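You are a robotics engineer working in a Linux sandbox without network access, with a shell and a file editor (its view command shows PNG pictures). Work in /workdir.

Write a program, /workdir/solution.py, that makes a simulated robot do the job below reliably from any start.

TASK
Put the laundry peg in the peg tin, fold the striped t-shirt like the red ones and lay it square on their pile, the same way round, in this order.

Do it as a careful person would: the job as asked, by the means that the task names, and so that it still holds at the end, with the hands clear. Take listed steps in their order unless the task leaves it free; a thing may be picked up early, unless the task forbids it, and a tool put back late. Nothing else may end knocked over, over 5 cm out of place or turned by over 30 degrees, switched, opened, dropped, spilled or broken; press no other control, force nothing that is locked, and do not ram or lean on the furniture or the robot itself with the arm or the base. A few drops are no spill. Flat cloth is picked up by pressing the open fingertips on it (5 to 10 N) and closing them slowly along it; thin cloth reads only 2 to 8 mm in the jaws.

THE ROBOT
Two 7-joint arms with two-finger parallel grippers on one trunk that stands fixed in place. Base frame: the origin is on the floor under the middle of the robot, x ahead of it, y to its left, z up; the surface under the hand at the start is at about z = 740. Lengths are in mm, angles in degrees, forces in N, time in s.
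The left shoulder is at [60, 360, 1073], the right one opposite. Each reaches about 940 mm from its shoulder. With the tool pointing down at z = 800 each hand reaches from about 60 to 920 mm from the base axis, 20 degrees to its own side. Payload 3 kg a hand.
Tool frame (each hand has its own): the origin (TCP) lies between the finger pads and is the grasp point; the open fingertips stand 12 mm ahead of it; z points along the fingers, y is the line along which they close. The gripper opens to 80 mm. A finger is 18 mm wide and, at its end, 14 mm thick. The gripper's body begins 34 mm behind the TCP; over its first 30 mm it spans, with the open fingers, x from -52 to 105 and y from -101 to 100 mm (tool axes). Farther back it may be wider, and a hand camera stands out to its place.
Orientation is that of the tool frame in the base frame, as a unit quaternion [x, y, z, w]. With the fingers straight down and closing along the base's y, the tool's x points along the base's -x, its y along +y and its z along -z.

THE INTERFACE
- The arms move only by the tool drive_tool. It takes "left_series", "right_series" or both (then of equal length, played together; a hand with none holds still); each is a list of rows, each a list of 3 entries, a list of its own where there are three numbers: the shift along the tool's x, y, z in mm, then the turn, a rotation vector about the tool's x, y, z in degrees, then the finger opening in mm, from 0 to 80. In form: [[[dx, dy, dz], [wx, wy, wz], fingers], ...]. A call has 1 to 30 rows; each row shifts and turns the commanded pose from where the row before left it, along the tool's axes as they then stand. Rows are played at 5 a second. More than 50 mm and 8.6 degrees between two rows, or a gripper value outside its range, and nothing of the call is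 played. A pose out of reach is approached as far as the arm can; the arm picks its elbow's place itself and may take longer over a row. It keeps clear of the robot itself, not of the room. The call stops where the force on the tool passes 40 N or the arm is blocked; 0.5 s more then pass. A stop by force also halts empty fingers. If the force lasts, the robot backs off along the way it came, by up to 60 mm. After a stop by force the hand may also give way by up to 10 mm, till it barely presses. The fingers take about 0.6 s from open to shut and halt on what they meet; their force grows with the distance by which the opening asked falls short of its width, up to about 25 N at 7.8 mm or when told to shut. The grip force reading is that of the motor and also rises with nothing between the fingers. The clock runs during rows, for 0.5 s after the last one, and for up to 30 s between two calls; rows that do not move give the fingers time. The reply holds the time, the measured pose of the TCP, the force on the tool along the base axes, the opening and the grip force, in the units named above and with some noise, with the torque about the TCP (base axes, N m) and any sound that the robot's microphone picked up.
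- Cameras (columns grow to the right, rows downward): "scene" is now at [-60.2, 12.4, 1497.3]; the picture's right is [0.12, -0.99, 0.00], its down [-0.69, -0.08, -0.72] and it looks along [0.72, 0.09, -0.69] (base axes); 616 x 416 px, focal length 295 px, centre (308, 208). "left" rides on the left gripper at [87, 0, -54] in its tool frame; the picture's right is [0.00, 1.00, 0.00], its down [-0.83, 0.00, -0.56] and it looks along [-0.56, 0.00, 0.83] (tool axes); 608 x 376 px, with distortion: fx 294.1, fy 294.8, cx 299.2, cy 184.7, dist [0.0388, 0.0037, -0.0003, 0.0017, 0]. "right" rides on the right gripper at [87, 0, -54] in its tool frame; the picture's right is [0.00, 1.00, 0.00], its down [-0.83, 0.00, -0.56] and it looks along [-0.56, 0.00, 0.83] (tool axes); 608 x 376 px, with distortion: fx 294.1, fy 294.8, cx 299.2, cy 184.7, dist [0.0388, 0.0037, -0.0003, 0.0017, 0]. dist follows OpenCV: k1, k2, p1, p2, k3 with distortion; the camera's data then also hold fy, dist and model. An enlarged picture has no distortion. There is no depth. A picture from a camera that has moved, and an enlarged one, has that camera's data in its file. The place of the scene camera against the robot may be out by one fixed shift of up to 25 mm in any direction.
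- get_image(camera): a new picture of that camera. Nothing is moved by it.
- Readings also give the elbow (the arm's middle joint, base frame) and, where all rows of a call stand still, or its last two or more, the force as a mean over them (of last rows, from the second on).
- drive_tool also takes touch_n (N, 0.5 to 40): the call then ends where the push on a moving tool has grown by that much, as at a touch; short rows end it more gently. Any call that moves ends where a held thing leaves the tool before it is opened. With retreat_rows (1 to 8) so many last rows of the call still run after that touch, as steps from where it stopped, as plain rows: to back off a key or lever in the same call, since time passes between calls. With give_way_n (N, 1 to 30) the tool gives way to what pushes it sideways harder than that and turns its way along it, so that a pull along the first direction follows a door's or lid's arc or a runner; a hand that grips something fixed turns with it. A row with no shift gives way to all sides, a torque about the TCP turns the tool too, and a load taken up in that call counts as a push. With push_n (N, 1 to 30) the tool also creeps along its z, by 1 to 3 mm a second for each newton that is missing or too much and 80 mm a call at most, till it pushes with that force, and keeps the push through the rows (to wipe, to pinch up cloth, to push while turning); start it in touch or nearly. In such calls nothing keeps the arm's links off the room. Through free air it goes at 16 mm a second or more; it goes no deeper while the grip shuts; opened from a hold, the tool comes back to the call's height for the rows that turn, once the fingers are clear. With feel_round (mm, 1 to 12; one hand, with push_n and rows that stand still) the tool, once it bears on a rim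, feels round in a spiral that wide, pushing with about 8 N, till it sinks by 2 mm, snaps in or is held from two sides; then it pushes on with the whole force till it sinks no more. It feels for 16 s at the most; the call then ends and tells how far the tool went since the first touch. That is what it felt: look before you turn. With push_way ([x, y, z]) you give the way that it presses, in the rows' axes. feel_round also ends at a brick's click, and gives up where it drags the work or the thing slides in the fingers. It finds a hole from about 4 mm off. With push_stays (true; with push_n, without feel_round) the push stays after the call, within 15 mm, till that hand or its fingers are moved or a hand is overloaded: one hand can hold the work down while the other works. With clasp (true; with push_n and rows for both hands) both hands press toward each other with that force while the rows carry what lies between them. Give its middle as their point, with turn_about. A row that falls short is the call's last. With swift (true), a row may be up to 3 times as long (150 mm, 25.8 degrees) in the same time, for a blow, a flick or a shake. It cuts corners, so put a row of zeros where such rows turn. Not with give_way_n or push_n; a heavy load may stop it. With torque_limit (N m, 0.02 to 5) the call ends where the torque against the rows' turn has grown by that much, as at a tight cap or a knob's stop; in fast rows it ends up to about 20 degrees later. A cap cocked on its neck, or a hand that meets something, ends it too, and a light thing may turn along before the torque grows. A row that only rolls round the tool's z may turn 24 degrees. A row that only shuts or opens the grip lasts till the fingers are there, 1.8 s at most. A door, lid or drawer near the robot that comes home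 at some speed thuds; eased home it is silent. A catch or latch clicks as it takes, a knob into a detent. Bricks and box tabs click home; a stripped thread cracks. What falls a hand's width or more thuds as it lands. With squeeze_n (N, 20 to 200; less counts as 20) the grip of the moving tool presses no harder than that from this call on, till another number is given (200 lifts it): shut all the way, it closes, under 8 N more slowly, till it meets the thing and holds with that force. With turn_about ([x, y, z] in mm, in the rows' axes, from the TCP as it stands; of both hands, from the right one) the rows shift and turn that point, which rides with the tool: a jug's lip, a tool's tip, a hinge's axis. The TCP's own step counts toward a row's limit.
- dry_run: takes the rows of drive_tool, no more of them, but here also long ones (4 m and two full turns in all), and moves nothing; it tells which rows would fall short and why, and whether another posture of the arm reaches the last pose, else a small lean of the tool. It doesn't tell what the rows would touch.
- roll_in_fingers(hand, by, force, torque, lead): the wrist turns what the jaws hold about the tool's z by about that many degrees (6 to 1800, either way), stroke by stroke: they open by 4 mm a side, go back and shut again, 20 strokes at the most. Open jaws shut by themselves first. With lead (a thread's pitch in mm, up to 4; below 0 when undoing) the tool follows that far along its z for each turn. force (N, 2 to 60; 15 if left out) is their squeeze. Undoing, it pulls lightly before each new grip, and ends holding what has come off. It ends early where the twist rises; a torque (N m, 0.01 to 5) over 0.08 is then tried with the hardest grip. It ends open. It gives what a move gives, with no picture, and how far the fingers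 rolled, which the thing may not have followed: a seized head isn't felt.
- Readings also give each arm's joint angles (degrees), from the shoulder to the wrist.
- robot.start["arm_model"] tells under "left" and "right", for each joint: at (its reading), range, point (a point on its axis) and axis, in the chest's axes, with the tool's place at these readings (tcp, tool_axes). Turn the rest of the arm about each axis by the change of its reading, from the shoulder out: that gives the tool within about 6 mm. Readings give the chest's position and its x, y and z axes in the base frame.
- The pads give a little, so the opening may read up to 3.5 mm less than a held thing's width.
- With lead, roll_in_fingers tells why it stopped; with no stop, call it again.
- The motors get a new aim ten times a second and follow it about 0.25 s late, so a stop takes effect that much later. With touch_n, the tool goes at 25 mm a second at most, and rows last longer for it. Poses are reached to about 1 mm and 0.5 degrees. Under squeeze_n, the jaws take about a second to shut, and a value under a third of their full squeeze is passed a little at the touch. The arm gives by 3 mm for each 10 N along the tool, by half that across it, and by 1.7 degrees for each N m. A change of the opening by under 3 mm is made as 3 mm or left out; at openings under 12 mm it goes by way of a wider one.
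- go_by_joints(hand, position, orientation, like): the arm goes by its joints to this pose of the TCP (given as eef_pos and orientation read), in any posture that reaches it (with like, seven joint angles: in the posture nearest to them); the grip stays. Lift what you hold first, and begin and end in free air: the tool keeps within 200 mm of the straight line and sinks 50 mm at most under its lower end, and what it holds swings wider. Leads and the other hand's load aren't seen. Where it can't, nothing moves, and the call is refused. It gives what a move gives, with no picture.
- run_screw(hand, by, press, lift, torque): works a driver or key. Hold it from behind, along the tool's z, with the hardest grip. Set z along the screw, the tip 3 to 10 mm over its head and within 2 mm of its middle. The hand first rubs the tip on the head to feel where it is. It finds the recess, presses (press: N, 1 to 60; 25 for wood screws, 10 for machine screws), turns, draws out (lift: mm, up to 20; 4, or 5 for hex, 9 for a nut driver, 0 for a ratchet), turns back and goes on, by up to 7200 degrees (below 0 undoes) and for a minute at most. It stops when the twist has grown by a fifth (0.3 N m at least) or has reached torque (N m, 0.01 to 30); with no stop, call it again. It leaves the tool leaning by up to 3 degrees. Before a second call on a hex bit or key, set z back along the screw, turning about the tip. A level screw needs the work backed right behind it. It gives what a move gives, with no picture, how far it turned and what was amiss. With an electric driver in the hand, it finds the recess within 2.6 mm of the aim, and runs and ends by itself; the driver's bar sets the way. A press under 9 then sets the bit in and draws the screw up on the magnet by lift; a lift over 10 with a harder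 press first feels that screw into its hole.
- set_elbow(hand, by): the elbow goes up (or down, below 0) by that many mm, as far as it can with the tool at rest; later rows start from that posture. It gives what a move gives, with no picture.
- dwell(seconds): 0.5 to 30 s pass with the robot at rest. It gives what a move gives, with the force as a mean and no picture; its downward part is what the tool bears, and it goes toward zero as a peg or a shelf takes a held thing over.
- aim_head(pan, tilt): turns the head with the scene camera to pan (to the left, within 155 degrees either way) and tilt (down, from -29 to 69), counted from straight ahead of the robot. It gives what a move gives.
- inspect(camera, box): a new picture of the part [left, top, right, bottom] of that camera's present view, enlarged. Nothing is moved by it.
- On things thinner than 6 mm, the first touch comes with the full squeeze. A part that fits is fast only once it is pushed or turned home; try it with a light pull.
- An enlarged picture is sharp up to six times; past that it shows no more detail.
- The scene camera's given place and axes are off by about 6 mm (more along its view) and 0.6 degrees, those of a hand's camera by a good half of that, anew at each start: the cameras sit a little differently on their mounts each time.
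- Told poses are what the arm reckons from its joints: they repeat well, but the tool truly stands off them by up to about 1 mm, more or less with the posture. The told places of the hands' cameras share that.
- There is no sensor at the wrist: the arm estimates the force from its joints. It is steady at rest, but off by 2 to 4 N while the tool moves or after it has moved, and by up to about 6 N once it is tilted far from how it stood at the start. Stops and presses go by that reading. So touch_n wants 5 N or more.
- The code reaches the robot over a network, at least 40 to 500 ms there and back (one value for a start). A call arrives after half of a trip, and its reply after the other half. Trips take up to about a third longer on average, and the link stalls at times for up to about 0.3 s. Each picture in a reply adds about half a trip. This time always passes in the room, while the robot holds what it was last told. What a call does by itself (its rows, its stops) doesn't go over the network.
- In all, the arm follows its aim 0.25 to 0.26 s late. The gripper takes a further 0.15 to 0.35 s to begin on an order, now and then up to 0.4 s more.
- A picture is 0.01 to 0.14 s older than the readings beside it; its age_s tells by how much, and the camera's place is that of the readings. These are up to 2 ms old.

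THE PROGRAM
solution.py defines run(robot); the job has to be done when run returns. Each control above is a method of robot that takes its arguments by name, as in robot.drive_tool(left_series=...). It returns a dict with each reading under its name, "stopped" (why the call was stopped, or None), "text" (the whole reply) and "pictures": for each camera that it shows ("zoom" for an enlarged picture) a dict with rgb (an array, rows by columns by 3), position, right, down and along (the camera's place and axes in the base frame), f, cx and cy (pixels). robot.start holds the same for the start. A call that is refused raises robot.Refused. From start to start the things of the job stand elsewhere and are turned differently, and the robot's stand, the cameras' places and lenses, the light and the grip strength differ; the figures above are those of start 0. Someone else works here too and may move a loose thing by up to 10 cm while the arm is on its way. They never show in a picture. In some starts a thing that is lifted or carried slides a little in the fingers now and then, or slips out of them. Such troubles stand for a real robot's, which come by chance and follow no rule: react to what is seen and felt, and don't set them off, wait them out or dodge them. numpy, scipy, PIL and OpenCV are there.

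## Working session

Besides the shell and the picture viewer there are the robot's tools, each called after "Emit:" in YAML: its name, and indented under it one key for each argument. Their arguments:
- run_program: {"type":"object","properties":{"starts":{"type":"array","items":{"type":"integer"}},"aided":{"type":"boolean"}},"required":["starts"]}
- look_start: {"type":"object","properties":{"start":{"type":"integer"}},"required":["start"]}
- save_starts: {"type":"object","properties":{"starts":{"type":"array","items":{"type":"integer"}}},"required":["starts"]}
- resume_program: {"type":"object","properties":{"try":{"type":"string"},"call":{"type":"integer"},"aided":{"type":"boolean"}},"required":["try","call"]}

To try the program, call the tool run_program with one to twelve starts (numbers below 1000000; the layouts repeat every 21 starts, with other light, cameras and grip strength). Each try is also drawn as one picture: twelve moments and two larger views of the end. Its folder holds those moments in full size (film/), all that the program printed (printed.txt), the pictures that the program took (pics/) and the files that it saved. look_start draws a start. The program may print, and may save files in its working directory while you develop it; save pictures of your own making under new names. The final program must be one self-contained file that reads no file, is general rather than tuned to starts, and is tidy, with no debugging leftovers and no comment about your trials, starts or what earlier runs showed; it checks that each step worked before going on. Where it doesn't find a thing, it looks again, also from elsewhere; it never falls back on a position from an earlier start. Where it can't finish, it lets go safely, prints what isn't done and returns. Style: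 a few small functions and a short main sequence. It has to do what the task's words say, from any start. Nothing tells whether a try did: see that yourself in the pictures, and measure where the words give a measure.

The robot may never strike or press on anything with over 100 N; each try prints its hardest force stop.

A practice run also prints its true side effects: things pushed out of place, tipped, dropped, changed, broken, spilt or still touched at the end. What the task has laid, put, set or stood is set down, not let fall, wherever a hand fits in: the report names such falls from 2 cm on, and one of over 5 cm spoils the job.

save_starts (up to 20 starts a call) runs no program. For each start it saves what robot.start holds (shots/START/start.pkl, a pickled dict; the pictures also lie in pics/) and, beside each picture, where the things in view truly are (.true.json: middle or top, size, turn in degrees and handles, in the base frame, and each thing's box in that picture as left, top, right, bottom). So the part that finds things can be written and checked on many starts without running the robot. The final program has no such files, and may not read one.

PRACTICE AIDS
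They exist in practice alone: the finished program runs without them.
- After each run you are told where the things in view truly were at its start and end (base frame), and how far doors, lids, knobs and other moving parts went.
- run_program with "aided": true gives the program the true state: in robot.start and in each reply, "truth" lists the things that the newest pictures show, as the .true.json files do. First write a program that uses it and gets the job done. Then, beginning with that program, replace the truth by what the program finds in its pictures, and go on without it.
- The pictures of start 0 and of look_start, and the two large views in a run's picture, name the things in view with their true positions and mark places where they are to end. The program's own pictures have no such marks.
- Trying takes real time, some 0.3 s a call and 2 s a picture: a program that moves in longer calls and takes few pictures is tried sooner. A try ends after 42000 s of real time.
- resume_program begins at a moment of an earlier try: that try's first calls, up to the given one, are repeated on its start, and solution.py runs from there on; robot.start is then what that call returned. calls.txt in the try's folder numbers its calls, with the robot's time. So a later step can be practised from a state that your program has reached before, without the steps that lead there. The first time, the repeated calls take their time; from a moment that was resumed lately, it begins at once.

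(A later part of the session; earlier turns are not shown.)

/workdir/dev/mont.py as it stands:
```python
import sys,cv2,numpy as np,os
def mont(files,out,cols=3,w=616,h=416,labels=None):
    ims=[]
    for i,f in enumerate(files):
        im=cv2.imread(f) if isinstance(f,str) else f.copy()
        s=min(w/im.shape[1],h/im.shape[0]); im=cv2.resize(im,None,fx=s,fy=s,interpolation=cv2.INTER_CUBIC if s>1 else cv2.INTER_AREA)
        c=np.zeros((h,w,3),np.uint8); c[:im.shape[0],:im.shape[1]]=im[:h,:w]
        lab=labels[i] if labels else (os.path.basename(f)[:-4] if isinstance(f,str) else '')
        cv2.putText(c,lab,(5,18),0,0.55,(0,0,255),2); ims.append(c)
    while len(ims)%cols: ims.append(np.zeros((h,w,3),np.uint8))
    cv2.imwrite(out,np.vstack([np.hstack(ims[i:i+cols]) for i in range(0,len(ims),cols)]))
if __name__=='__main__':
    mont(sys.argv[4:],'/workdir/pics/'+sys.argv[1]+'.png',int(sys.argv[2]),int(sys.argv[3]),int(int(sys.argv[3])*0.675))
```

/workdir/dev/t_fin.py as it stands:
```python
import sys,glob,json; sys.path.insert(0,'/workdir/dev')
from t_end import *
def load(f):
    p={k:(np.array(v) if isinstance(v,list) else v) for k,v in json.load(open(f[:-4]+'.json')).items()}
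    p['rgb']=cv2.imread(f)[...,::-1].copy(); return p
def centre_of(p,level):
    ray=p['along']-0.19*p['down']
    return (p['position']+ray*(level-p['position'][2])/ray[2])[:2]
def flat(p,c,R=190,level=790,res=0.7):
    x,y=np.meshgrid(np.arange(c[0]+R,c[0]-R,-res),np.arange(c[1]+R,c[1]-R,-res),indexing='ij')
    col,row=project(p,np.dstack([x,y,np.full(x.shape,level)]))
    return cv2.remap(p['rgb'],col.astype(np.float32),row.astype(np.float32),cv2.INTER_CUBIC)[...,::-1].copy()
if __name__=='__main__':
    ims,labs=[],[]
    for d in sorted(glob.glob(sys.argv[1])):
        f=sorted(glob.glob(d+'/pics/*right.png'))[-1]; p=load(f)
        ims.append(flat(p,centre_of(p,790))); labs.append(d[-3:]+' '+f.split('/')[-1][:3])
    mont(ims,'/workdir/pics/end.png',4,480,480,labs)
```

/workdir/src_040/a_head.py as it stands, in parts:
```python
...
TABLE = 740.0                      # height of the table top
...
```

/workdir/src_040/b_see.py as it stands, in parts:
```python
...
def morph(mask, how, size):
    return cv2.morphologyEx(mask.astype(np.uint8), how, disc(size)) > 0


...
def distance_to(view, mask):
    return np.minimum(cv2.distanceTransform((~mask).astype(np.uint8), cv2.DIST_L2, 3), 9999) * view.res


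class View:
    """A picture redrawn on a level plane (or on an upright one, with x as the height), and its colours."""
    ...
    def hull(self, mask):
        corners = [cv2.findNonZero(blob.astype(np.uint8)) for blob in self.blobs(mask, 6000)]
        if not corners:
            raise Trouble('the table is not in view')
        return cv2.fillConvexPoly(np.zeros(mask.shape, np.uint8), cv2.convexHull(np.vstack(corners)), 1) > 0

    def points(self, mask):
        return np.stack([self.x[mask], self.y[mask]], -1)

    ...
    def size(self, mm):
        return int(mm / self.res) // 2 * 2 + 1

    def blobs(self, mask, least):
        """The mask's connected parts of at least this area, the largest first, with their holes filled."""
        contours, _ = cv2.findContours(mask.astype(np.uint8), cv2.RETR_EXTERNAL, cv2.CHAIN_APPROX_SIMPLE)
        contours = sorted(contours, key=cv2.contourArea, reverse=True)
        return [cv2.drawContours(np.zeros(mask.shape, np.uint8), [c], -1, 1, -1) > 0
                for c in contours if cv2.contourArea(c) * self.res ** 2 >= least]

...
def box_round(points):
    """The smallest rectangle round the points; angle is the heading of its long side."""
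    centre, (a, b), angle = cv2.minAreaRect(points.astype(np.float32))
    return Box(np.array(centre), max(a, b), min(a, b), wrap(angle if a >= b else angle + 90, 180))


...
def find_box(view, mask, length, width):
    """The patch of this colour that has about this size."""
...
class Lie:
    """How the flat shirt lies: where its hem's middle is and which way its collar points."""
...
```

```bash
cd /workdir; cat dev/t_place.py | head -60; ls runs/040_start251/pics | head -30; ls runs/040_start251; cat dev/t_pics.py
```

```text
import sys,glob,json; sys.path.insert(0,'/workdir/dev')
from t_fin import *
import t_last
ims,labs=[],[]
for d in sorted(glob.glob(sys.argv[1])):
    F=sorted(glob.glob(d+'/pics/*.png'))
    for i,f in enumerate(F):
        if i<8 or 'left' not in f: continue
        p=load(f)
        if abs(p['position'][2]-1140)>6 or abs(p['right'][1]-1)>0.02: continue
        q=load(F[i-1]); c=centre_of(q,774); view=View(q,c-[260,280],c+[260,280],TABLE+34,2.0)
        box=find_box(view,view.footprint(view.red,24),*FOLDED)
        if not box: continue
        ang=wrap(box.angle,90) if abs(wrap(box.angle,90)-10)<30 else box.angle
        pile=Box(box.centre+((229-box.length)/2+2)*way(ang),229,189,ang); lie=Lie(pile.centre,ang)
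        for g in F[i+1:i+6]:
            q=load(g)
            if 'right' not in g or np.linalg.norm(centre_of(q,796)-pile.centre)>30 or abs(q['position'][2]-1140)>6: break
            view=View(q,pile.centre-[260,280],pile.centre+[260,280],PILE_TOP+14,2.0)
            pts=view.points(view.footprint(view.shirt(),12)); own=lie.own(pts); pk=outline_of(pts,ang)
            rows=np.arange(-100,105,10); L,Rr=side_edge(own,rows,-1),side_edge(own,rows,1)
            print(d[-3:],g[-13:-10],'centre',lie.own(pk.centre).round(),'size',round(pk.length),round(pk.width),'turn',round(pk.angle-ang),'over',round(overhang(pk,pile)),'bulge',round(bulge(pts,pk)),'L',np.median(L).round(),L.max().round(),'R',np.median(Rr).round(),Rr.max().round(),'v',own[:,1].min().round(),own[:,1].max().round())
            R=175; v,u=np.meshgrid(np.arange(R,-R,-1.),np.arange(-R,R,1.),indexing='ij'); col,row=project(q,np.dstack([lie.place(np.stack([u,v],-1)),np.full(u.shape,796)]))
            im=cv2.remap(q['rgb'],col.astype(np.float32),row.astype(np.float32),cv2.INTER_CUBIC)[...,::-1].copy()
            for gg,colr in((0,(0,255,255)),(25,(0,0,255))):
                for su in(-1,1):
                    for sv in(-1,1): cv2.drawMarker(im,(int(R+su*(94.5+gg)),int(R-sv*(114.5+gg))),colr,cv2.MARKER_CROSS,12,1)
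            ims.append(im); labs.append(d[-3:]+' '+g[-13:-10])
if len(sys.argv)>2:
    for g in sorted(glob.glob(sys.argv[2]+'/pics/*left.png'))[-14:]:
        p=load(g)
        if abs(p['position'][1]-350)<60 and p['position'][2]<1000: ims.append(p['rgb'][:,120:496,::-1].copy()); labs.append(g[-12:-4])
mont(ims,'/workdir/pics/m.png',6,330,330,labs)
000_left.json
000_left.png
000_right.json
000_right.png
000_scene.json
000_scene.png
003_scene.json
003_scene.png
004_zoom.json
004_zoom.png
006_right.json
006_right.png
009_zoom.json
009_zoom.png
011_left.json
011_left.png
013_left.json
013_left.png
020_left.json
020_left.png
022_left.json
022_left.png
028_left.json
028_left.png
030_right.json
030_right.png
033_right.json
033_right.png
042_left.json
042_left.png
calls.txt
film
film.png
pics
printed.txt
solution.py
import sys,glob; sys.path.insert(0,'/workdir/dev')
from mont import *
d,a,b=sys.argv[1],int(sys.argv[2]),int(sys.argv[3])
F=sorted(glob.glob(f'/workdir/runs/{d}/pics/*.png'))[a:b]
cols=int(sys.argv[4]) if len(sys.argv)>4 else 6
w=1980//cols
mont(F,'/workdir/pics/m.png',cols,w,int(w*0.63))
print([f.split('/')[-1][:-4] for f in F])
```

```bash
cd /workdir; cat > dev/t_tin.py <<'E'
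import sys,glob,json; sys.path.insert(0,'/workdir/dev')
from t_fin import *
ims,labs=[],[]
for d in sorted(glob.glob(sys.argv[1])):
    F=sorted(glob.glob(d+'/pics/*left.png'))[1:22]
    for f in F:
        p=load(f)
        if p['position'][2]>1010 or p['position'][1]<230: continue
        c=np.array([720.,350.])
        try:
            out=[]
            for lv in (33,14):
                view=View(p,c-220,c+220,TABLE+lv,1.5); b=find_box(view,view.blue,125,85)
                out.append(None if b is None else (b.centre.round().tolist(),round(b.length),round(b.width),round(b.angle)))
        except Trouble as t: continue
        if out[0] is None: continue
        print(d[-3:],f[-12:-9],np.round(p['position']),*out)
        if len(ims)<18: ims.append(p['rgb'][:,60:560,::-1].copy()); labs.append(d[-3:]+' '+f[-12:-9])
mont(ims,'/workdir/pics/m.png',6,330,250,labs)
E
python3 dev/t_tin.py 'runs/040_*'; grep -il tin shots/2000/* shots/2000/pics/* 2>/dev/null | head; python3 - <<'E'
import json,glob
for n in range(2000,2020):
    f=glob.glob(f'/workdir/shots/{n}/**/*scene*.true.json',recursive=True)[0]
    t=json.load(open(f))
    if n==2000: print(t)
E
```

```text
234 034 [599. 360. 972.] ([738.0, 350.0], 126, 81, 0) ([751.0, 350.0], 139, 88, 0)
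234 036 [627. 349. 902.] ([722.0, 350.0], 93, 81, 0) ([736.0, 350.0], 108, 93, 0)
234 042 [637. 350. 959.] ([740.0, 350.0], 123, 81, 0) ([750.0, 350.0], 135, 90, 0)
235 038 [587. 366. 975.] ([739.0, 348.0], 130, 84, 0) ([754.0, 346.0], 142, 93, 0)
235 040 [629. 346. 903.] ([724.0, 348.0], 97, 85, 0) ([738.0, 349.0], 111, 99, 0)
235 046 [640. 349. 959.] ([741.0, 348.0], 128, 86, 0) ([751.0, 348.0], 140, 94, 0)
238 036 [577. 341. 972.] ([730.0, 350.0], 128, 81, 0) ([745.0, 351.0], 140, 88, 0)
238 038 [620. 351. 904.] ([718.0, 350.0], 96, 81, 0) ([732.0, 350.0], 110, 93, 0)
238 044 [635. 350. 960.] ([736.0, 350.0], 123, 81, 0) ([746.0, 350.0], 135, 90, 0)
241 020 [612. 298. 974.] ([744.0, 303.0], 128, 82, 0) ([756.0, 303.0], 138, 92, 0)
241 022 [632. 303. 903.] ([728.0, 303.0], 96, 82, 0) ([742.0, 302.0], 111, 96, 0)
241 029 [644. 304. 960.] ([745.0, 303.0], 124, 82, 0) ([755.0, 303.0], 138, 91, 0)
242 058 [621. 352. 959.] ([734.0, 350.0], 123, 81, 0) ([746.0, 350.0], 135, 90, 0)
246 042 [608. 300. 973.] ([738.0, 300.0], 126, 82, 0) ([751.0, 300.0], 138, 91, -1)
246 045 [628. 300. 903.] ([724.0, 300.0], 96, 82, 0) ([738.0, 300.0], 109, 94, 0)
246 051 [638. 300. 959.] ([740.0, 300.0], 123, 82, 0) ([750.0, 300.0], 136, 91, 0)
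247 119 [586. 349. 971.] ([736.0, 347.0], 126, 82, 0) ([750.0, 346.0], 140, 90, 0)
247 121 [625. 347. 903.] ([721.0, 347.0], 97, 82, 0) ([735.0, 347.0], 111, 94, 0)
247 127 [637. 345. 959.] ([737.0, 347.0], 123, 82, 0) ([747.0, 347.0], 136, 92, 0)
248 037 [594. 254. 973.] ([739.0, 246.0], 128, 84, 0) ([753.0, 245.0], 141, 91, 0)
248 039 [628. 244. 903.] ([724.0, 246.0], 97, 84, 0) ([739.0, 246.0], 112, 97, 0)
248 045 [641. 245. 959.] ([741.0, 246.0], 126, 84, 0) ([751.0, 246.0], 140, 93, 0)
250 020 [584. 398. 973.] ([736.0, 396.0], 130, 86, 0) ([750.0, 395.0], 144, 93, 0)
250 022 [625. 394. 903.] ([720.0, 397.0], 96, 87, 0) ([736.0, 398.0], 111, 100, 0)
250 028 [636. 396. 959.] ([738.0, 396.0], 127, 85, 0) ([749.0, 396.0], 141, 94, 0)
251 020 [587. 257. 973.] ([736.0, 248.0], 128, 82, 0) ([750.0, 247.0], 140, 90, 0)
251 022 [625. 248. 903.] ([722.0, 248.0], 96, 81, 0) ([736.0, 248.0], 111, 93, 0)
251 028 [639. 247. 960.] ([738.0, 248.0], 123, 81, 0) ([748.0, 248.0], 136, 90, 0)
shots/2000/start.pkl
shots/2000/pics/000_left.png
shots/2000/pics/000_left.true.json
shots/2000/pics/000_right.true.json
shots/2000/pics/000_scene.true.json
{'time_s': 0.0, 'things': [{'name': 'laundry peg', 'centre': [833.0, -294.0, 748.0], 'size': [80.0, 13.0, 17.0], 'yaw': 168.0, 'tilt': 0, 'foot_top_z': [740.0, 757.0], 'box': [372, 199, 376, 213]}, {'name': 'tin', 'top': [790.0, 200.0, 744.0], 'size': [119.0, 79.0], 'yaw': 0.0}, {'name': 'striped t-shirt', 'centre': [782.0, -70.0, 762.0], 'corners': [[769.0, -164.0, 756.0], [892.0, -57.0, 750.0], [747.0, 54.0, 745.0], [670.0, -68.0, 755.0]], 'top_z': 805.0, 'own_corners': [[728.0, -84.0, 743.0], [787.0, -65.0, 742.0], [804.0, -136.0, 741.0], [758.0, 51.0, 742.0]], 'lies_open': 0.22, 'neck': [833.0, -43.0, 742.0], 'box': [291, 195, 346, 234]},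 {'name': 'peg tin', 'centre': [790.0, 200.0, 757.0], 'size': [125.0, 85.0, 35.0], 'yaw': 0.0, 'tilt': 0, 'foot_top_z': [740.0, 775.0], 'box': [243, 198, 268, 224]}]}
```

View /workdir/pics/m.png

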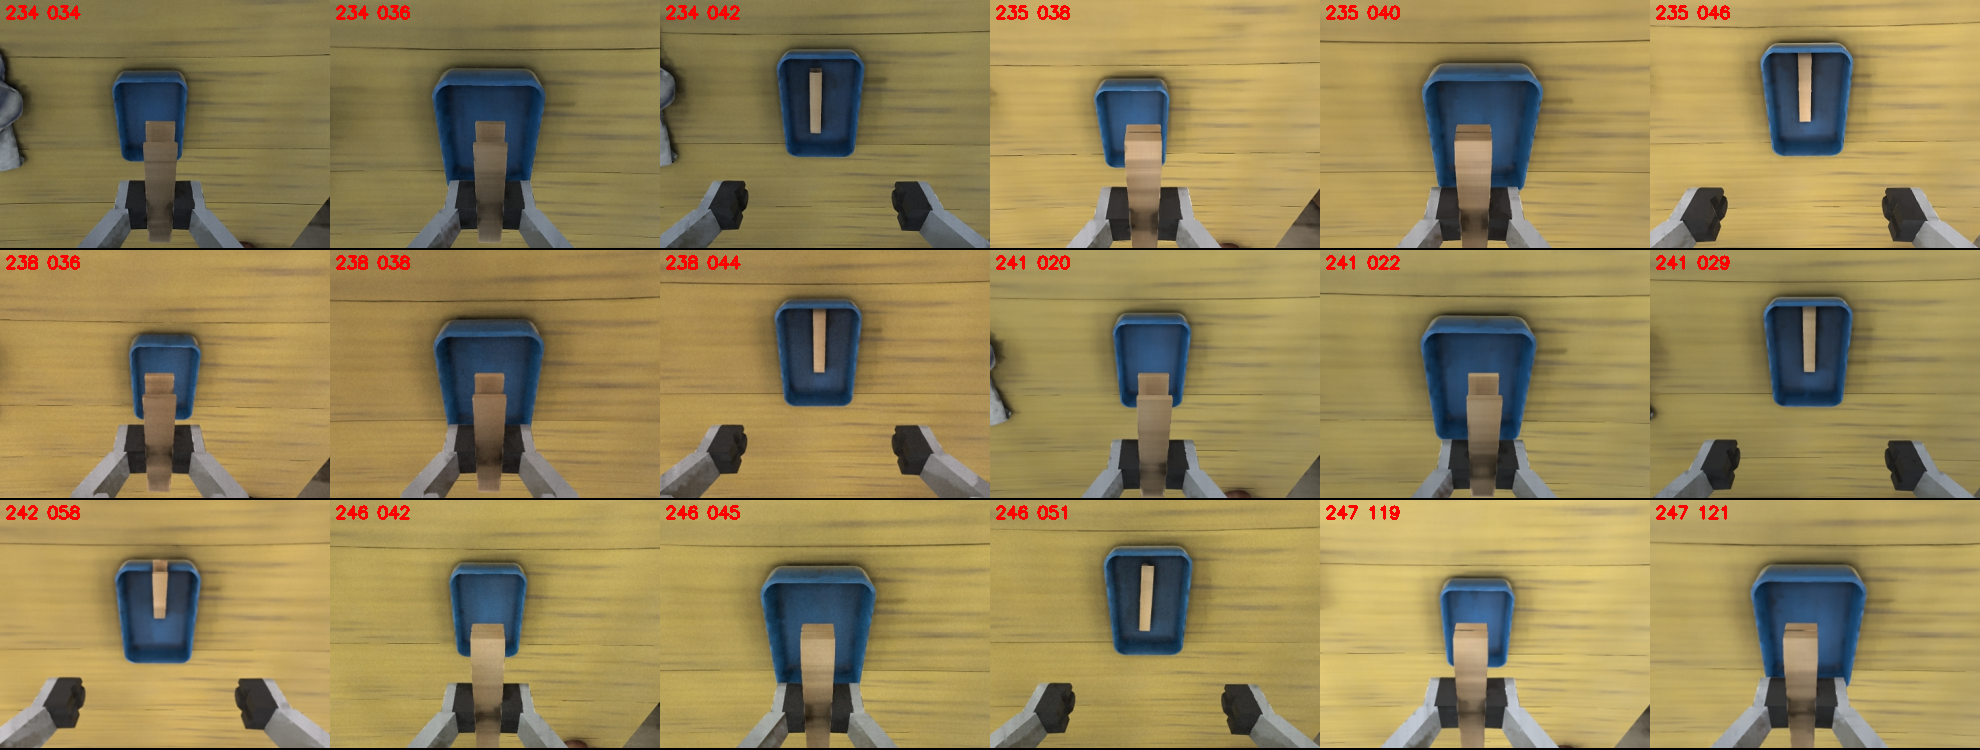

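```bash
cd /workdir; cat > dev/t_rim.py <<'E'
import sys,glob,json; sys.path.insert(0,'/workdir/dev')
from t_fin import *
ims,labs=[],[]
for d in sorted(glob.glob('runs/040_*')+glob.glob('runs/038_*')):
    for f in sorted(glob.glob(d+'/pics/*left.png'))[1:22]:
        p=load(f)
        if abs(p['position'][2]-959.5)>2.5 or p['position'][1]<230: continue
        c=np.array([740.,p['position'][1]])
        view=View(p,c-[220,240],c+[220,240],TABLE+33,1.5); tin=find_box(view,view.blue,125,85)
        if tin is None: continue
        whole=view.hull(view.blue | (np.hypot(view.x - tin.centre[0], view.y - tin.centre[1]) < 45))
        inside=morph(whole,cv2.MORPH_ERODE,view.size(4))
        bl=view.blobs(morph(inside&~view.blue,cv2.MORPH_OPEN,view.size(6)),300)
        if not bl: print(d,f,'none'); continue
        own=Lie(tin.centre,tin.angle).own(view.points(bl[0]))
        print(d[-3:],f[-12:-9],tin.centre.round(),round(tin.length),round(tin.width),'area',bl[0].sum()*2.25,'u',own[:,0].min().round(),own[:,0].max().round(),'v',own[:,1].min().round(),own[:,1].max().round(),'gap',distance_to(view,~whole)[bl[0]].min().round(1))
E
python3 dev/t_rim.py; sed -n 40,62p runs/040_start242/calls.txt | tr '\n' ';'
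```

```text
210 029 [739. 400.] 123 82 area 4261.5 u -32.0 29.0 v -58.0 38.0 gap 4.3
211 045 [733. 248.] 123 82 area 3710.25 u -31.0 31.0 v -57.0 18.0 gap 5.5
212 045 [739. 251.] 126 82 area 2835.0 u -31.0 23.0 v -58.0 15.0 gap 5.7
213 029 [736. 349.] 126 84 area 3683.25 u -33.0 30.0 v -58.0 15.0 gap 5.7
runs/038_start216 runs/038_start216/pics/014_left.png none
216 047 [788. 402.] 123 82 area 2657.25 u -29.0 28.0 v -57.0 17.0 gap 5.7
217 045 [735. 353.] 124 82 area 3161.25 u -31.0 29.0 v -59.0 14.0 gap 4.3
219 044 [734. 250.] 126 84 area 1919.25 u -29.0 9.0 v -57.0 17.0 gap 7.2
220 041 [739. 303.] 123 82 area 3150.0 u -31.0 29.0 v -58.0 15.0 gap 4.3
223 045 [736. 345.] 126 86 area 3771.0 u -31.0 31.0 v -58.0 15.0 gap 5.7
224 028 [731. 350.] 121 81 area 3379.5 u -30.0 30.0 v -56.0 16.0 gap 5.7
234 042 [740. 351.] 124 81 area 3107.25 u -26.0 28.0 v -53.0 34.0 gap 10.0
235 046 [741. 348.] 127 85 area 4011.75 u -32.0 32.0 v -59.0 32.0 gap 5.7
238 044 [735. 351.] 122 81 area 3460.5 u -30.0 32.0 v -56.0 16.0 gap 5.7
241 029 [745. 303.] 126 82 area 3332.25 u -31.0 29.0 v -58.0 15.0 gap 5.7
242 058 [734. 351.] 123 82 area 2151.0 u -31.0 22.0 v -60.0 -2.0 gap 2.9
246 051 [740. 300.] 124 84 area 4403.25 u -30.0 32.0 v -56.0 37.0 gap 7.2
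247 127 [737. 347.] 124 82 area 3658.5 u -31.0 32.0 v -58.0 17.0 gap 5.5
248 045 [741. 246.] 124 82 area 3359.25 u -32.0 31.0 v -59.0 14.0 gap 4.3
250 028 [738. 397.] 127 85 area 3825.0 u -32.0 31.0 v -61.0 16.0 gap 4.3
251 028 [739. 249.] 123 81 area 3654.0 u -30.0 30.0 v -58.0 18.0 gap 4.3
40 54.1 s drive_tool;41 54.4 s get_image;42 55.7 s drive_tool;43 55.9 s get_image;44 56.9 s drive_tool;45 58.4 s drive_tool;46 59.9 s drive_tool;47 61.5 s drive_tool;48 61.6 s get_image;49 63.5 s drive_tool;50 63.6 s get_image;51 65.3 s drive_tool;52 67.0 s drive_tool;53 68.2 s drive_tool;54 69.9 s drive_tool;55 71.5 s drive_tool;56 72.9 s drive_tool;57 73.0 s get_image;58 75.3 s drive_tool;59 75.4 s get_image;60 76.5 s drive_tool;61 78.9 s drive_tool;62 86.6 s drive_tool;
```

```bash
cd /workdir; cat > dev/t_rim.py <<'E'
import sys,glob,json; sys.path.insert(0,'/workdir/dev')
from t_fin import *
ims,labs=[],[]
for d in sorted(glob.glob('runs/040_*')+glob.glob('runs/038_*')):
    for f in sorted(glob.glob(d+'/pics/*left.png'))[1:22]:
        p=load(f)
        if abs(p['position'][2]-959.5)>2.5 or p['position'][1]<230: continue
        c=np.array([740.,p['position'][1]])
        view=View(p,c-[220,240],c+[220,240],TABLE+33,1.5); tin=find_box(view,view.blue,125,85)
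        if tin is None: continue
        whole=view.hull(view.blue | (np.hypot(view.x - tin.centre[0], view.y - tin.centre[1]) < 45))
        inside=morph(whole,cv2.MORPH_ERODE,view.size(4))
        for name,m in (('warm',view.rgb[...,0]>view.rgb[...,2]),('beige',view.beige)):
            bl=view.blobs(morph(inside&m,cv2.MORPH_OPEN,view.size(6)),200)
            if not bl: print(d,f,name,'none'); continue
            own=Lie(tin.centre,tin.angle).own(view.points(bl[0])); b=box_round(view.points(bl[0]))
            print(d[-3:],f[-12:-9],name,tin.centre.round(),'area',bl[0].sum()*2.25,'len',round(b.length),round(b.width),'u',own[:,0].min().round(),own[:,0].max().round(),'v',own[:,1].min().round(),own[:,1].max().round(),'gap',distance_to(view,~whole)[bl[0]].min().round(1))
E
python3 dev/t_rim.py
```

```text
210 029 warm [739. 400.] area 1077.75 len 72 14 u -7.0 7.0 v -57.0 15.0 gap 5.7
210 029 beige [739. 400.] area 976.5 len 69 14 u -7.0 7.0 v -56.0 14.0 gap 7.2
211 045 warm [733. 248.] area 1030.5 len 72 14 u -4.0 10.0 v -56.0 16.0 gap 7.2
211 045 beige [733. 248.] area 949.5 len 69 14 u -4.0 10.0 v -54.0 15.0 gap 8.6
212 045 warm [739. 251.] area 1057.5 len 70 14 u -8.0 5.0 v -57.0 14.0 gap 7.2
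212 045 beige [739. 251.] area 967.5 len 67 13 u -8.0 5.0 v -55.0 12.0 gap 8.6
213 029 warm [736. 349.] area 992.25 len 70 14 u -6.0 8.0 v -57.0 14.0 gap 7.2
213 029 beige [736. 349.] area 945.0 len 69 14 u -6.0 8.0 v -57.0 12.0 gap 7.2
runs/038_start216 runs/038_start216/pics/014_left.png warm none
runs/038_start216 runs/038_start216/pics/014_left.png beige none
216 047 warm [788. 402.] area 967.5 len 70 14 u -8.0 5.0 v -55.0 15.0 gap 7.2
216 047 beige [788. 402.] area 940.5 len 70 12 u -7.0 5.0 v -55.0 15.0 gap 7.2
217 045 warm [735. 353.] area 1062.0 len 70 15 u -10.0 5.0 v -58.0 13.0 gap 5.7
217 045 beige [735. 353.] area 965.25 len 68 14 u -10.0 4.0 v -56.0 11.0 gap 7.2
219 044 warm [734. 250.] area 974.25 len 72 12 u -6.0 6.0 v -57.0 15.0 gap 7.2
219 044 beige [734. 250.] area 918.0 len 69 12 u -6.0 6.0 v -55.0 14.0 gap 8.6
220 041 warm [739. 303.] area 954.0 len 70 12 u -8.0 4.0 v -57.0 14.0 gap 5.7
220 041 beige [739. 303.] area 909.0 len 68 12 u -8.0 4.0 v -56.0 12.0 gap 7.2
223 045 warm [736. 345.] area 1075.5 len 72 14 u -2.0 11.0 v -58.0 14.0 gap 5.7
223 045 beige [736. 345.] area 1019.25 len 69 13 u -2.0 11.0 v -57.0 12.0 gap 7.2
224 028 warm [731. 350.] area 1039.5 len 70 14 u -8.0 6.0 v -56.0 14.0 gap 5.7
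224 028 beige [731. 350.] area 913.5 len 69 12 u -6.0 6.0 v -55.0 14.0 gap 7.2
234 042 warm [740. 351.] area 974.25 len 75 12 u -0.0 12.0 v -49.0 26.0 gap 14.3
234 042 beige [740. 351.] area 951.75 len 75 14 u -2.0 12.0 v -49.0 26.0 gap 14.3
235 046 warm [741. 348.] area 1012.5 len 73 13 u -5.0 8.0 v -59.0 14.0 gap 5.7
235 046 beige [741. 348.] area 969.75 len 72 14 u -5.0 8.0 v -58.0 14.0 gap 7.2
238 044 warm [735. 351.] area 1001.25 len 68 14 u -7.0 6.0 v -55.0 13.0 gap 7.2
238 044 beige [735. 351.] area 904.5 len 68 14 u -7.0 6.0 v -55.0 13.0 gap 7.2
241 029 warm [745. 303.] area 972.0 len 69 14 u -8.0 5.0 v -57.0 12.0 gap 7.2
241 029 beige [745. 303.] area 969.75 len 69 14 u -8.0 5.0 v -57.0 12.0 gap 7.2
242 058 warm [734. 351.] area 841.5 len 56 15 u -10.0 5.0 v -60.0 -4.0 gap 2.9
242 058 beige [734. 351.] area 805.5 len 56 15 u -10.0 5.0 v -60.0 -4.0 gap 2.9
246 051 warm [740. 300.] area 1082.25 len 77 14 u -6.0 11.0 v -50.0 26.0 gap 12.9
246 051 beige [740. 300.] area 1017.0 len 75 14 u -6.0 11.0 v -49.0 26.0 gap 14.3
247 127 warm [737. 347.] area 972.0 len 70 14 u -2.0 11.0 v -56.0 14.0 gap 7.2
247 127 beige [737. 347.] area 933.75 len 69 14 u -2.0 11.0 v -55.0 14.0 gap 8.6
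248 045 warm [741. 246.] area 933.75 len 69 12 u -1.0 11.0 v -58.0 11.0 gap 5.7
248 045 beige [741. 246.] area 920.25 len 68 14 u -2.0 11.0 v -56.0 11.0 gap 7.2
250 028 warm [738. 397.] area 1116.0 len 74 16 u -7.0 10.0 v -59.0 14.0 gap 5.7
250 028 beige [738. 397.] area 954.0 len 70 14 u -4.0 10.0 v -58.0 13.0 gap 7.2
251 028 warm [739. 249.] area 949.5 len 70 12 u -4.0 8.0 v -57.0 14.0 gap 5.7
251 028 beige [739. 249.] area 906.75 len 67 12 u -4.0 8.0 v -56.0 12.0 gap 7.2
```

```bash
cd /workdir; python3 dev/t_place.py 'runs/040_*'; cat dev/fake.py | head -40; cat dev/wrap.py | head -60
```

```text
234 312 centre [1. 2.] size 234 185 turn 4 over 12 bulge 7 L 88.0 96.0 R 91.0 95.0 v -118.0 126.0
234 318 centre [4. 3.] size 235 179 turn 3 over 15 bulge 5 L 83.0 90.0 R 92.0 95.0 v -117.0 128.0
235 188 centre [6. 8.] size 231 204 turn 3 over 19 bulge 5 L 94.0 101.0 R 104.0 109.0 v -109.0 130.0
235 194 centre [7. 8.] size 232 197 turn -1 over 14 bulge 5 L 89.0 94.0 R 104.0 109.0 v -110.0 130.0
238 174 centre [-1. -2.] size 256 191 turn 0 over 16 bulge 11 L 90.0 100.0 R 93.0 96.0 v -131.0 135.0
238 180 centre [ 7. -2.] size 257 175 turn 0 over 17 bulge 4 L 80.0 83.0 R 93.0 97.0 v -133.0 134.0
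239 423 centre [-9.  0.] size 245 201 turn 5 over 25 bulge 11 L 97.0 115.0 R 85.0 92.0 v -123.0 133.0
239 428 centre [-4.  2.] size 247 189 turn 0 over 11 bulge 7 L 93.0 102.0 R 87.0 93.0 v -124.0 132.0
241 191 centre [18.  6.] size 226 193 turn 3 over 25 bulge 16 L 79.0 83.0 R 103.0 116.0 v -109.0 128.0
241 196 centre [10.  5.] size 226 187 turn 5 over 20 bulge 14 L 83.0 89.0 R 98.0 109.0 v -111.0 127.0
242 336 centre [6. 5.] size 248 184 turn -6 over 23 bulge 10 L 79.0 88.0 R 99.0 103.0 v -118.0 143.0
243 185 centre [-186.   33.] size 162 192 turn 39 over 258 bulge 8 L 257.0 284.0 R 0.0 0.0 v -81.0 147.0
246 188 centre [-1.  4.] size 255 207 turn -6 over 27 bulge 29 L 79.0 111.0 R 103.0 106.0 v -128.0 140.0
246 194 centre [22.  3.] size 255 206 turn -5 over 41 bulge 28 L 57.0 86.0 R 125.0 128.0 v -129.0 140.0
246 199 centre [18.  3.] size 256 199 turn -3 over 30 bulge 29 L 57.0 87.0 R 114.0 124.0 v -127.0 140.0
246 205 centre [14. -0.] size 259 194 turn 3 over 23 bulge 25 L 65.0 90.0 R 109.0 115.0 v -130.0 134.0
246 210 centre [12. -1.] size 257 190 turn 0 over 16 bulge 25 L 65.0 89.0 R 107.0 109.0 v -133.0 134.0
246 327 centre [17. -1.] size 239 192 turn 0 over 19 bulge 5 L 79.0 82.0 R 110.0 115.0 v -122.0 123.0
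246 332 centre [15. -1.] size 240 188 turn 0 over 16 bulge 4 L 79.0 82.0 R 109.0 111.0 v -122.0 125.0
247 237 centre [-207.   13.] size 140 163 turn -21 over 249 bulge 8 L 270.0 285.0 R 0.0 0.0 v -70.0 107.0
247 240 centre [-207.   13.] size 139 164 turn -21 over 250 bulge 9 L 270.0 284.0 R 0.0 0.0 v -70.0 107.0
247 434 centre [-206.   14.] size 142 173 turn -24 over 251 bulge 11 L 270.0 284.0 R 0.0 0.0 v -72.0 112.0
248 235 centre [ 5. 11.] size 232 222 turn -8 over 37 bulge 12 L 94.0 107.0 R 115.0 120.0 v -111.0 145.0
248 240 centre [20.  6.] size 233 224 turn -14 over 61 bulge 18 L 76.0 86.0 R 133.0 138.0 v -122.0 145.0
248 246 centre [ 2. -3.] size 231 223 turn -7 over 32 bulge 19 L 95.0 110.0 R 109.0 116.0 v -123.0 126.0
248 251 centre [17. -6.] size 234 220 turn -8 over 49 bulge 18 L 82.0 94.0 R 123.0 130.0 v -129.0 127.0
248 256 centre [ 4. -9.] size 232 218 turn -8 over 34 bulge 16 L 95.0 105.0 R 110.0 115.0 v -130.0 123.0
248 394 centre [10.  1.] size 219 201 turn -6 over 26 bulge 10 L 81.0 91.0 R 110.0 118.0 v -114.0 119.0
248 399 centre [8. 1.] size 219 198 turn -5 over 23 bulge 10 L 81.0 91.0 R 108.0 113.0 v -114.0 119.0
248 404 centre [14.  1.] size 219 188 turn -6 over 26 bulge 7 L 75.0 77.0 R 108.0 112.0 v -114.0 119.0
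250 172 centre [12. -1.] size 241 215 turn 0 over 26 bulge 12 L 87.0 100.0 R 117.0 122.0 v -124.0 127.0
250 177 centre [ 5. -1.] size 241 210 turn 2 over 20 bulge 11 L 93.0 107.0 R 108.0 111.0 v -127.0 126.0
250 183 centre [10. -3.] size 240 198 turn 0 over 15 bulge 5 L 86.0 93.0 R 108.0 111.0 v -125.0 124.0
251 153 centre [10. -0.] size 223 189 turn 2 over 14 bulge 7 L 83.0 89.0 R 100.0 106.0 v -114.0 117.0
"""Kinematic stand-in with painted pictures: catches plain bugs, checks reach and clearance."""
import pickle,sys,json,os,numpy as np,cv2,inspect
from scipy.spatial.transform import Rotation as Rot
N=int(sys.argv[1])
os.makedirs(f'/tmp/f_start{N}',exist_ok=True); os.chdir(f'/tmp/f_start{N}')
G={'__name__':'s'}; exec(compile(open('/workdir/solution.py').read(),'/workdir/solution.py','exec'),G)
Lie,OUT,way=G['Lie'],G['OUTLINE'],G['way']
def inside(P,poly):
    poly=np.array(poly,float); m=np.zeros(P.shape[:-1],bool)
    for a,b in zip(poly,np.roll(poly,1,0)):
        m^=((a[1]>P[...,1])!=(b[1]>P[...,1]))&(P[...,0]<(b[0]-a[0])*(P[...,1]-a[1])/(b[1]-a[1]+1e-9)+a[0])
    return m
def rect(l,w): return [(-w/2,-l/2),(w/2,-l/2),(w/2,l/2),(-w/2,l/2)]
class Fake:
    class Refused(Exception): pass
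    def __init__(s,n):
        s.start=pickle.load(open(f'/workdir/shots/{n}/start.pkl','rb'))
        T=json.load(open(f'/workdir/shots/{n}/pics/000_scene.true.json'))['things']
        s.st=dict(s.start); s.cams=dict(s.start['pictures']); s.count={}
        g=lambda k,d: np.array(([t['centre'][:2] for t in T if t['name'].startswith(k)] or [d])[0],float)
        s.heap=g('striped',0); s.tin=g('peg tin',(740,150)); s.pile=g('folded',(780,s.tin[1]-730)); s.peg=g('laundry',0); s.edge=s.tin[0]-226
        s.pa=[15,-28,33][n%3]; s.covered=False; s.pegheld=None; s.worst={}; s.front=n not in (0,6,13,19)
    def where(s): return [f.function for f in inspect.stack(0)]
    def drive_tool(s,**kw):
        W=[w for w in s.where() if w in G['TRACE_STEPS'].split()]; w=W[0] if W else '-'
        for h in('left','right'):
            rows=kw.get(h+'_series')
            if not rows: continue
            assert len(rows)<=30; n=len(rows)
            p=np.array(s.st[h+'_eef_pos']);R=Rot.from_quat(s.st[h+'_orientation'])
            if 'touch_n' in kw and w=='hang_taut':
                want=510 if s.count.get('hang_taut',0)==0 else 350; yc=s.yc0; p[1]=yc+G['SIDE'][h]*want/2; rows=[]; g=0
            elif w=='hang_taut': s.yc0=(s.st['left_eef_pos'][1]+s.st['right_eef_pos'][1])/2 if h=='left' else s.yc0
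            for d,r,g in rows:
                k=3 if kw.get('swift') else 1
                assert np.linalg.norm(d)<=50*k and np.linalg.norm(r)<=8.6*k and 0<=g<=80,(d,r,g)
                p=p+R.apply(d);R=R*Rot.from_rotvec(r,degrees=True)
                Q=p+R.apply([[x,y,-34] for x,y in((-30,100),(30,100),(-30,-100),(30,-100),(-52,0),(105,45),(105,-45))]); low=Q[Q[:,0]>s.edge-5,2].min(initial=9999)
                a=s.worst.setdefault(w,[0,9999]); a[0]=max(a[0],G['stretch'](h,G['Aim'](p,R))); a[1]=min(a[1],low)
            if 'push_n' in kw: p[2]=757 if w!='slide' else 788; s.st[h+'_contact_force']=[0,0,kw['push_n']]


# ================= development logging =================
import os, time, pickle, functools, traceback
_LOG = open('log.txt', 'w'); _T0 = time.time(); _S = {'n': 0, 'calls': 0, 't': 0.0, 'truth': None, 'depth': 0}
START = int(os.getcwd().split('start')[-1].split('_')[0]) if 'start' in os.getcwd() else 0
class TimeUp(BaseException): pass
def _f(x):
    if isinstance(x, (Arms, Table, View)): return '.'
    if isinstance(x, Hang): return f'Hang(span {x.span:.0f} mis {x.misfit:.2f} {x.ends.round().astype(int).tolist()} depth {x.depth:.0f} front {x.front})'
    if isinstance(x, Lie): return f'Lie({_f(x.origin)},{x.angle:.1f})'
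    if isinstance(x, Aim): return f'Aim({_f(x.place)})'
    if isinstance(x, np.ndarray): return str(np.round(x.astype(float), 1).tolist()) if x.size < 9 else '[..]'
    if isinstance(x, (float, np.floating)): return f'{x:.2f}'
    if isinstance(x, (tuple, list)): return '(' + ','.join(map(_f, x)) + ')'
    if isinstance(x, dict): return '{' + ','.join(f'{str(k)[0]}:{_f(v)}' for k, v in x.items()) + '}'
    return str(x)
def log(*a): print('  ' * _S['depth'] + ' '.join(map(_f, a)), file=_LOG, flush=True)
_call = Arms.call
def _logged_call(self, control, **kw):
    if _S['t'] > globals().get('LIMIT', 1e9) or time.time() - _T0 > globals().get('REAL', 1e9): raise TimeUp()
    r = _call(self, control, **kw); _S['calls'] += 1; _S['t'] = r.get('time_s', _S['t'])
    if control in ('get_image', 'inspect'):
        _S['truth'] = r.get('truth'); _S['pic'] = next(iter(r['pictures'].values()))
        for t in r.get('truth') or []:
            if t['name'].startswith('striped'): log('  truth', t['centre'], t.get('own_corners'), 'neck', t.get('neck'), 'open', t.get('lies_open'), 'top', t.get('top_z'), {k + ' ': v for k, v in t.items() if k not in ('name', 'centre', 'own_corners', 'neck', 'lies_open', 'top_z', 'box')})
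    else:
        hs = [h for h in SIDE if h + '_series' in kw]
        log(f"#{_S['calls']} t{r['time_s']} r{time.time() - _T0:.0f}", *[k for k in kw if 'series' not in k], *[f"{h[0].upper()}{np.round(r[h + '_eef_pos']).astype(int).tolist()} F{np.round(r[h + '_contact_force']).astype(int).tolist()} w{r[h + '_width']} g{r[h + '_grasp_force']:.0f} q{np.round(r[h + '_joint angles']).astype(int).tolist()}".replace(', ', ',') for h in hs], r['stopped'] or '')
    return r
Arms.call = _logged_call
_move = Arms.move
def _checked_move(self, paths, *a, **k):
    r = _move(self, paths, *a, **k)
    for h, p in paths.items():
        p = p if isinstance(p, Aim) else p[-1]; n = self.now(h)
        d, t = np.linalg.norm(p.place - n.place), np.degrees((p.turn.inv() * n.turn).magnitude())
        if not r and 'push_n' not in k and (d > 8 or t > 5): log('SHORT', h, round(d), round(t), p.place, self.readings.get('text', '').partition('as far as the arm can:')[2].split('\n')[0][:160])
    return r
Arms.move = _checked_move
_vinit = View.__init__
def _logged_view(self, picture, *a, **k):
    _S['n'] += 1; self.n = _S['n']; name = f"v{_S['n']:02d}_{_S.get('where', '')}"; self.name = name
    pickle.dump((picture, a, k, _S['truth']), open(name + '.pkl', 'wb')); log('  view', name)
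    _vinit(self, picture, *a, **k)
    cv2.imwrite(name + '.png', self.rgb[::-1, ::-1, ::-1])
View.__init__ = _logged_view
def _traced(name, where=True):
    fn = globals()[name]
    @functools.wraps(fn)
    def g(*a, **k):
        old = _S.get('where', '')
        if where: log('>', name, *a); _S['where'] = name; _S['depth'] += 1
        try: r = fn(*a, **k)
        except Trouble as e: log('! ', name, e); raise
        finally:
            if where: _S['depth'] -= 1; _S['where'] = old
        if r is not None: log('<', name, r)
        return r
    globals()[name] = g
```

View /workdir/pics/m.png

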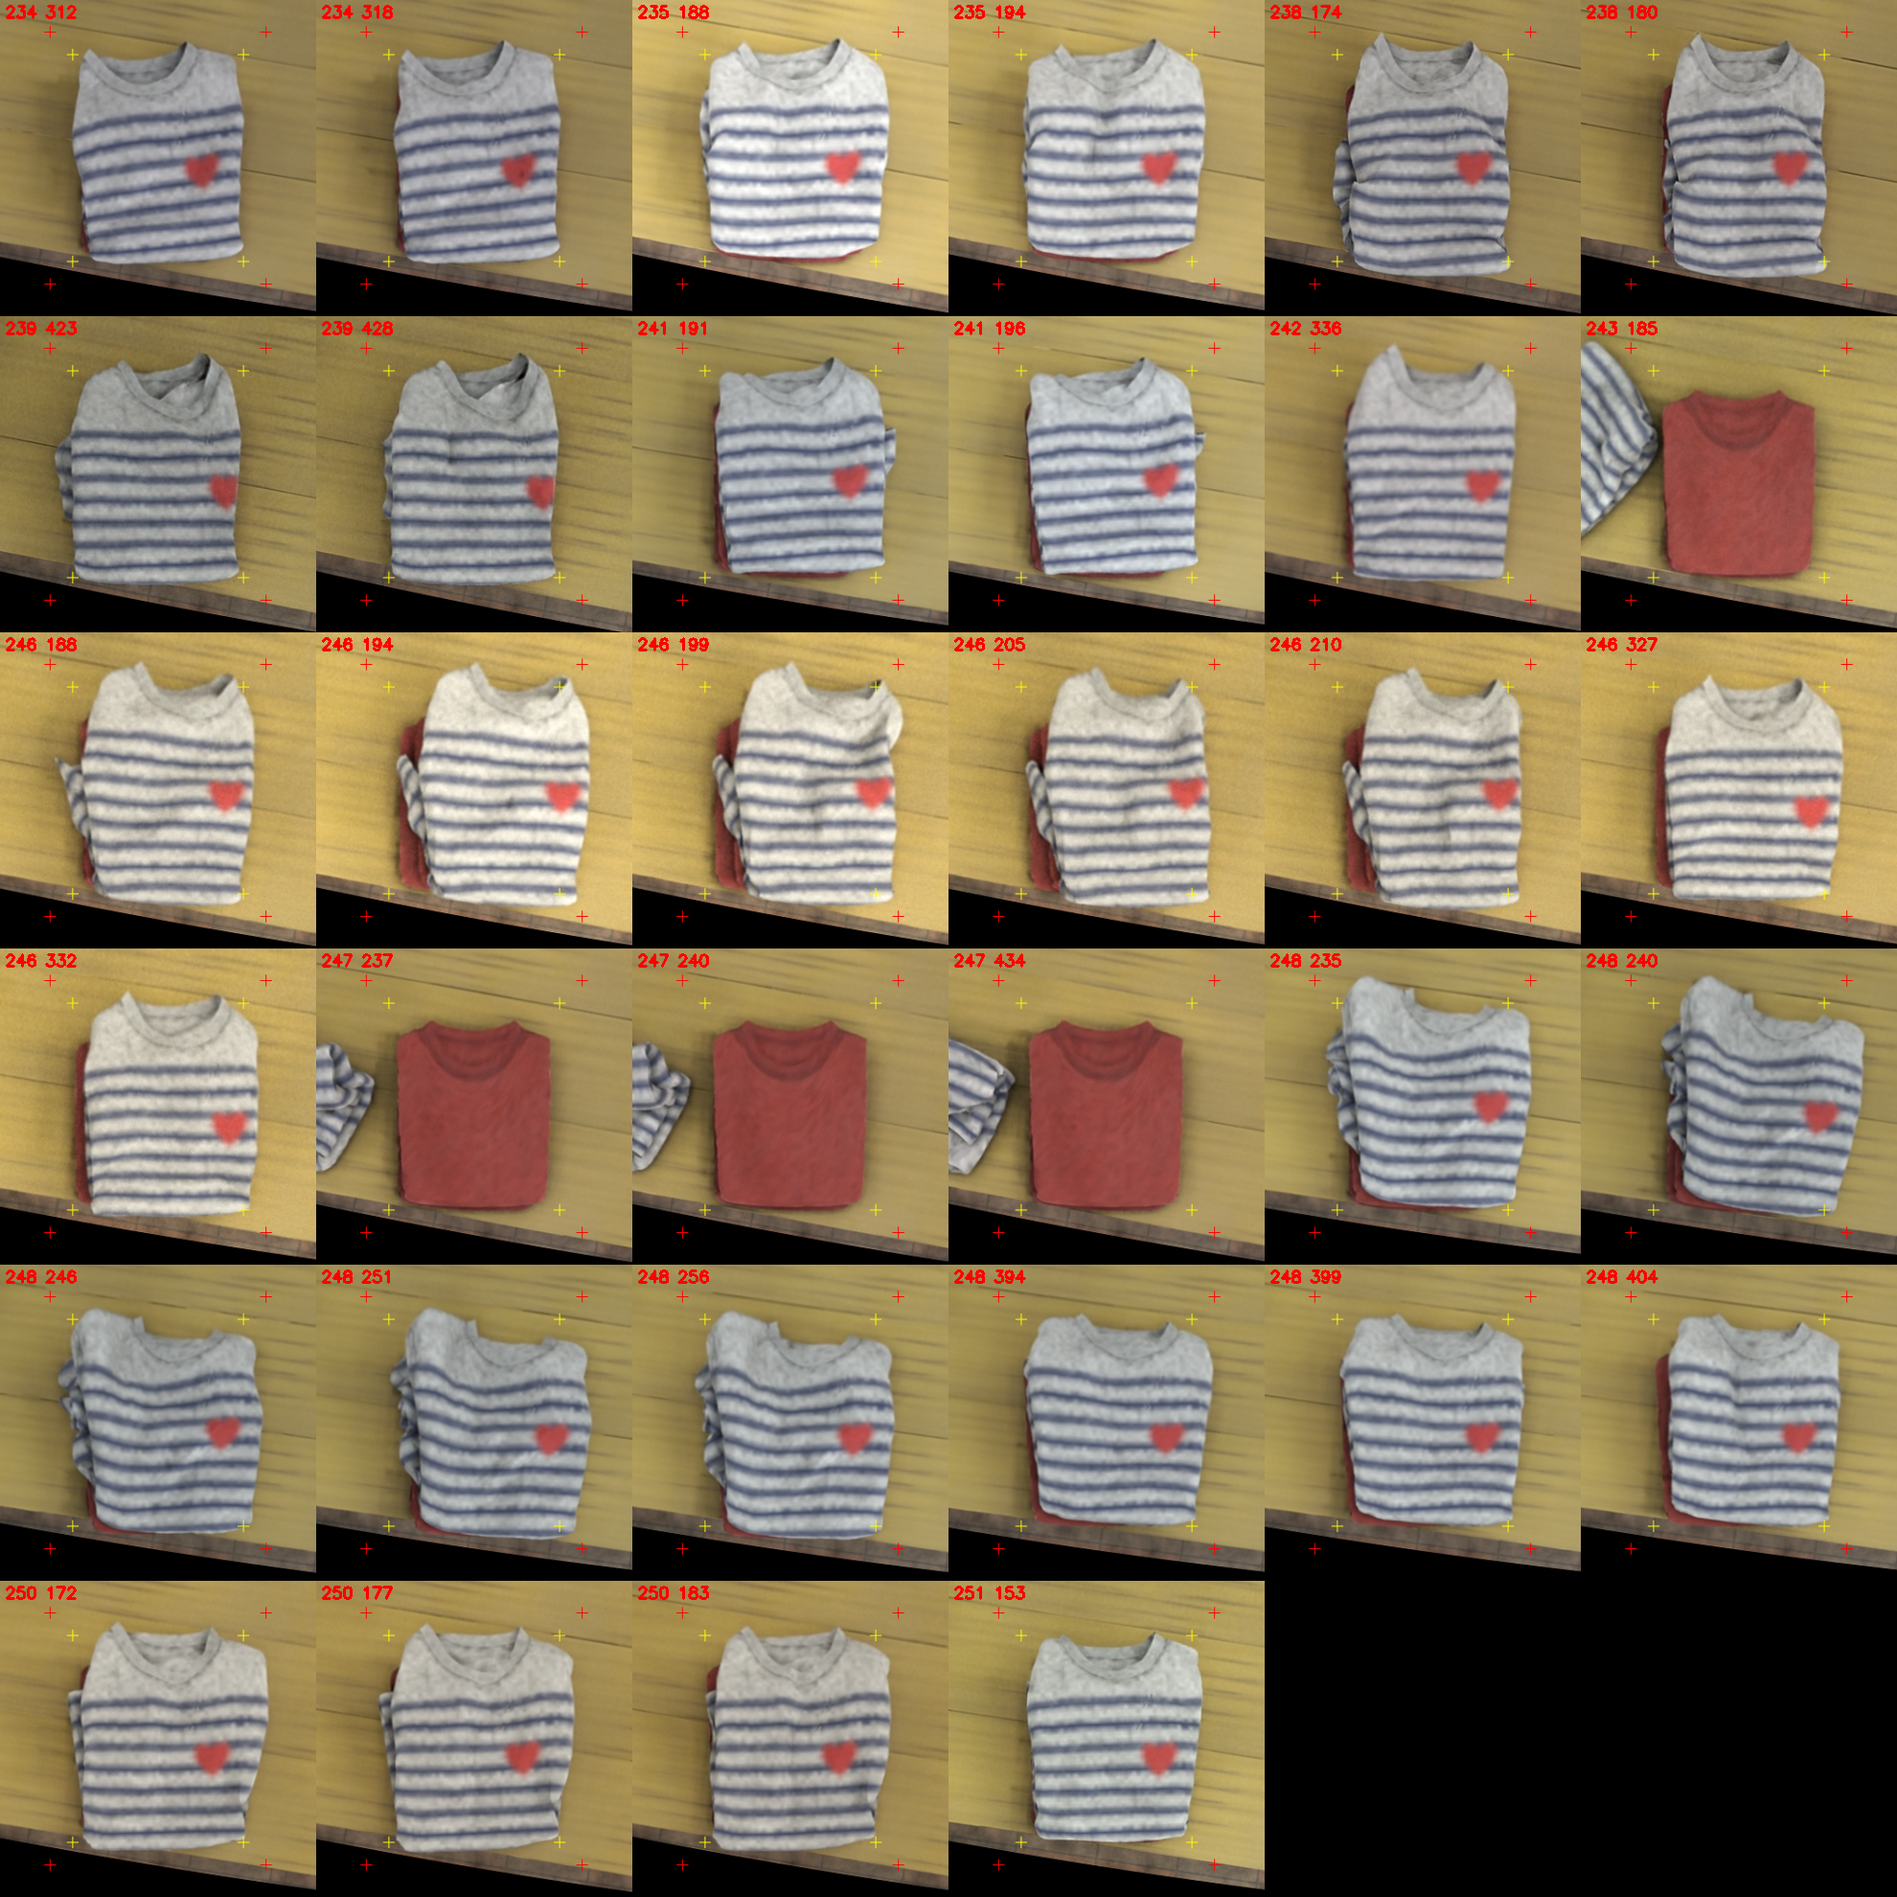

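```bash
cd /workdir; python3 - <<'E'
import sys,glob; sys.path.insert(0,'/workdir/dev')
from mont import *
F=[f for f in sorted(glob.glob('/workdir/runs/040_start243/pics/*zoom.png')) if int(f.split('/')[-1][:3])>150]
mont(F,'/workdir/pics/m.png',6,330,260,[f.split('/')[-1][:3] for f in F])
print(len(F))
E
cat runs/040_start243/pics/$(ls runs/040_start243/pics | grep zoom.json | tail -2 | head -1); cat dev/t_fin.py
```

```text
26
{"position": [-59.5, -0.1, 1497.1], "right": [-0.0001, -1.0, 0.0], "down": [-0.6941, 0.0001, -0.7199], "along": [0.7199, 0.0, -0.6941], "f": 578.9, "cx": 190.8, "cy": 336.5, "age_s": 0.045}import sys,glob,json; sys.path.insert(0,'/workdir/dev')
from t_end import *
def load(f):
    p={k:(np.array(v) if isinstance(v,list) else v) for k,v in json.load(open(f[:-4]+'.json')).items()}
    p['rgb']=cv2.imread(f)[...,::-1].copy(); return p
def centre_of(p,level):
    ray=p['along']-0.19*p['down']
    return (p['position']+ray*(level-p['position'][2])/ray[2])[:2]
def flat(p,c,R=190,level=790,res=0.7):
    x,y=np.meshgrid(np.arange(c[0]+R,c[0]-R,-res),np.arange(c[1]+R,c[1]-R,-res),indexing='ij')
    col,row=project(p,np.dstack([x,y,np.full(x.shape,level)]))
    return cv2.remap(p['rgb'],col.astype(np.float32),row.astype(np.float32),cv2.INTER_CUBIC)[...,::-1].copy()
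if __name__=='__main__':
    ims,labs=[],[]
    for d in sorted(glob.glob(sys.argv[1])):
        f=sorted(glob.glob(d+'/pics/*right.png'))[-1]; p=load(f)
        ims.append(flat(p,centre_of(p,790))); labs.append(d[-3:]+' '+f.split('/')[-1][:3])
    mont(ims,'/workdir/pics/end.png',4,480,480,labs)
```

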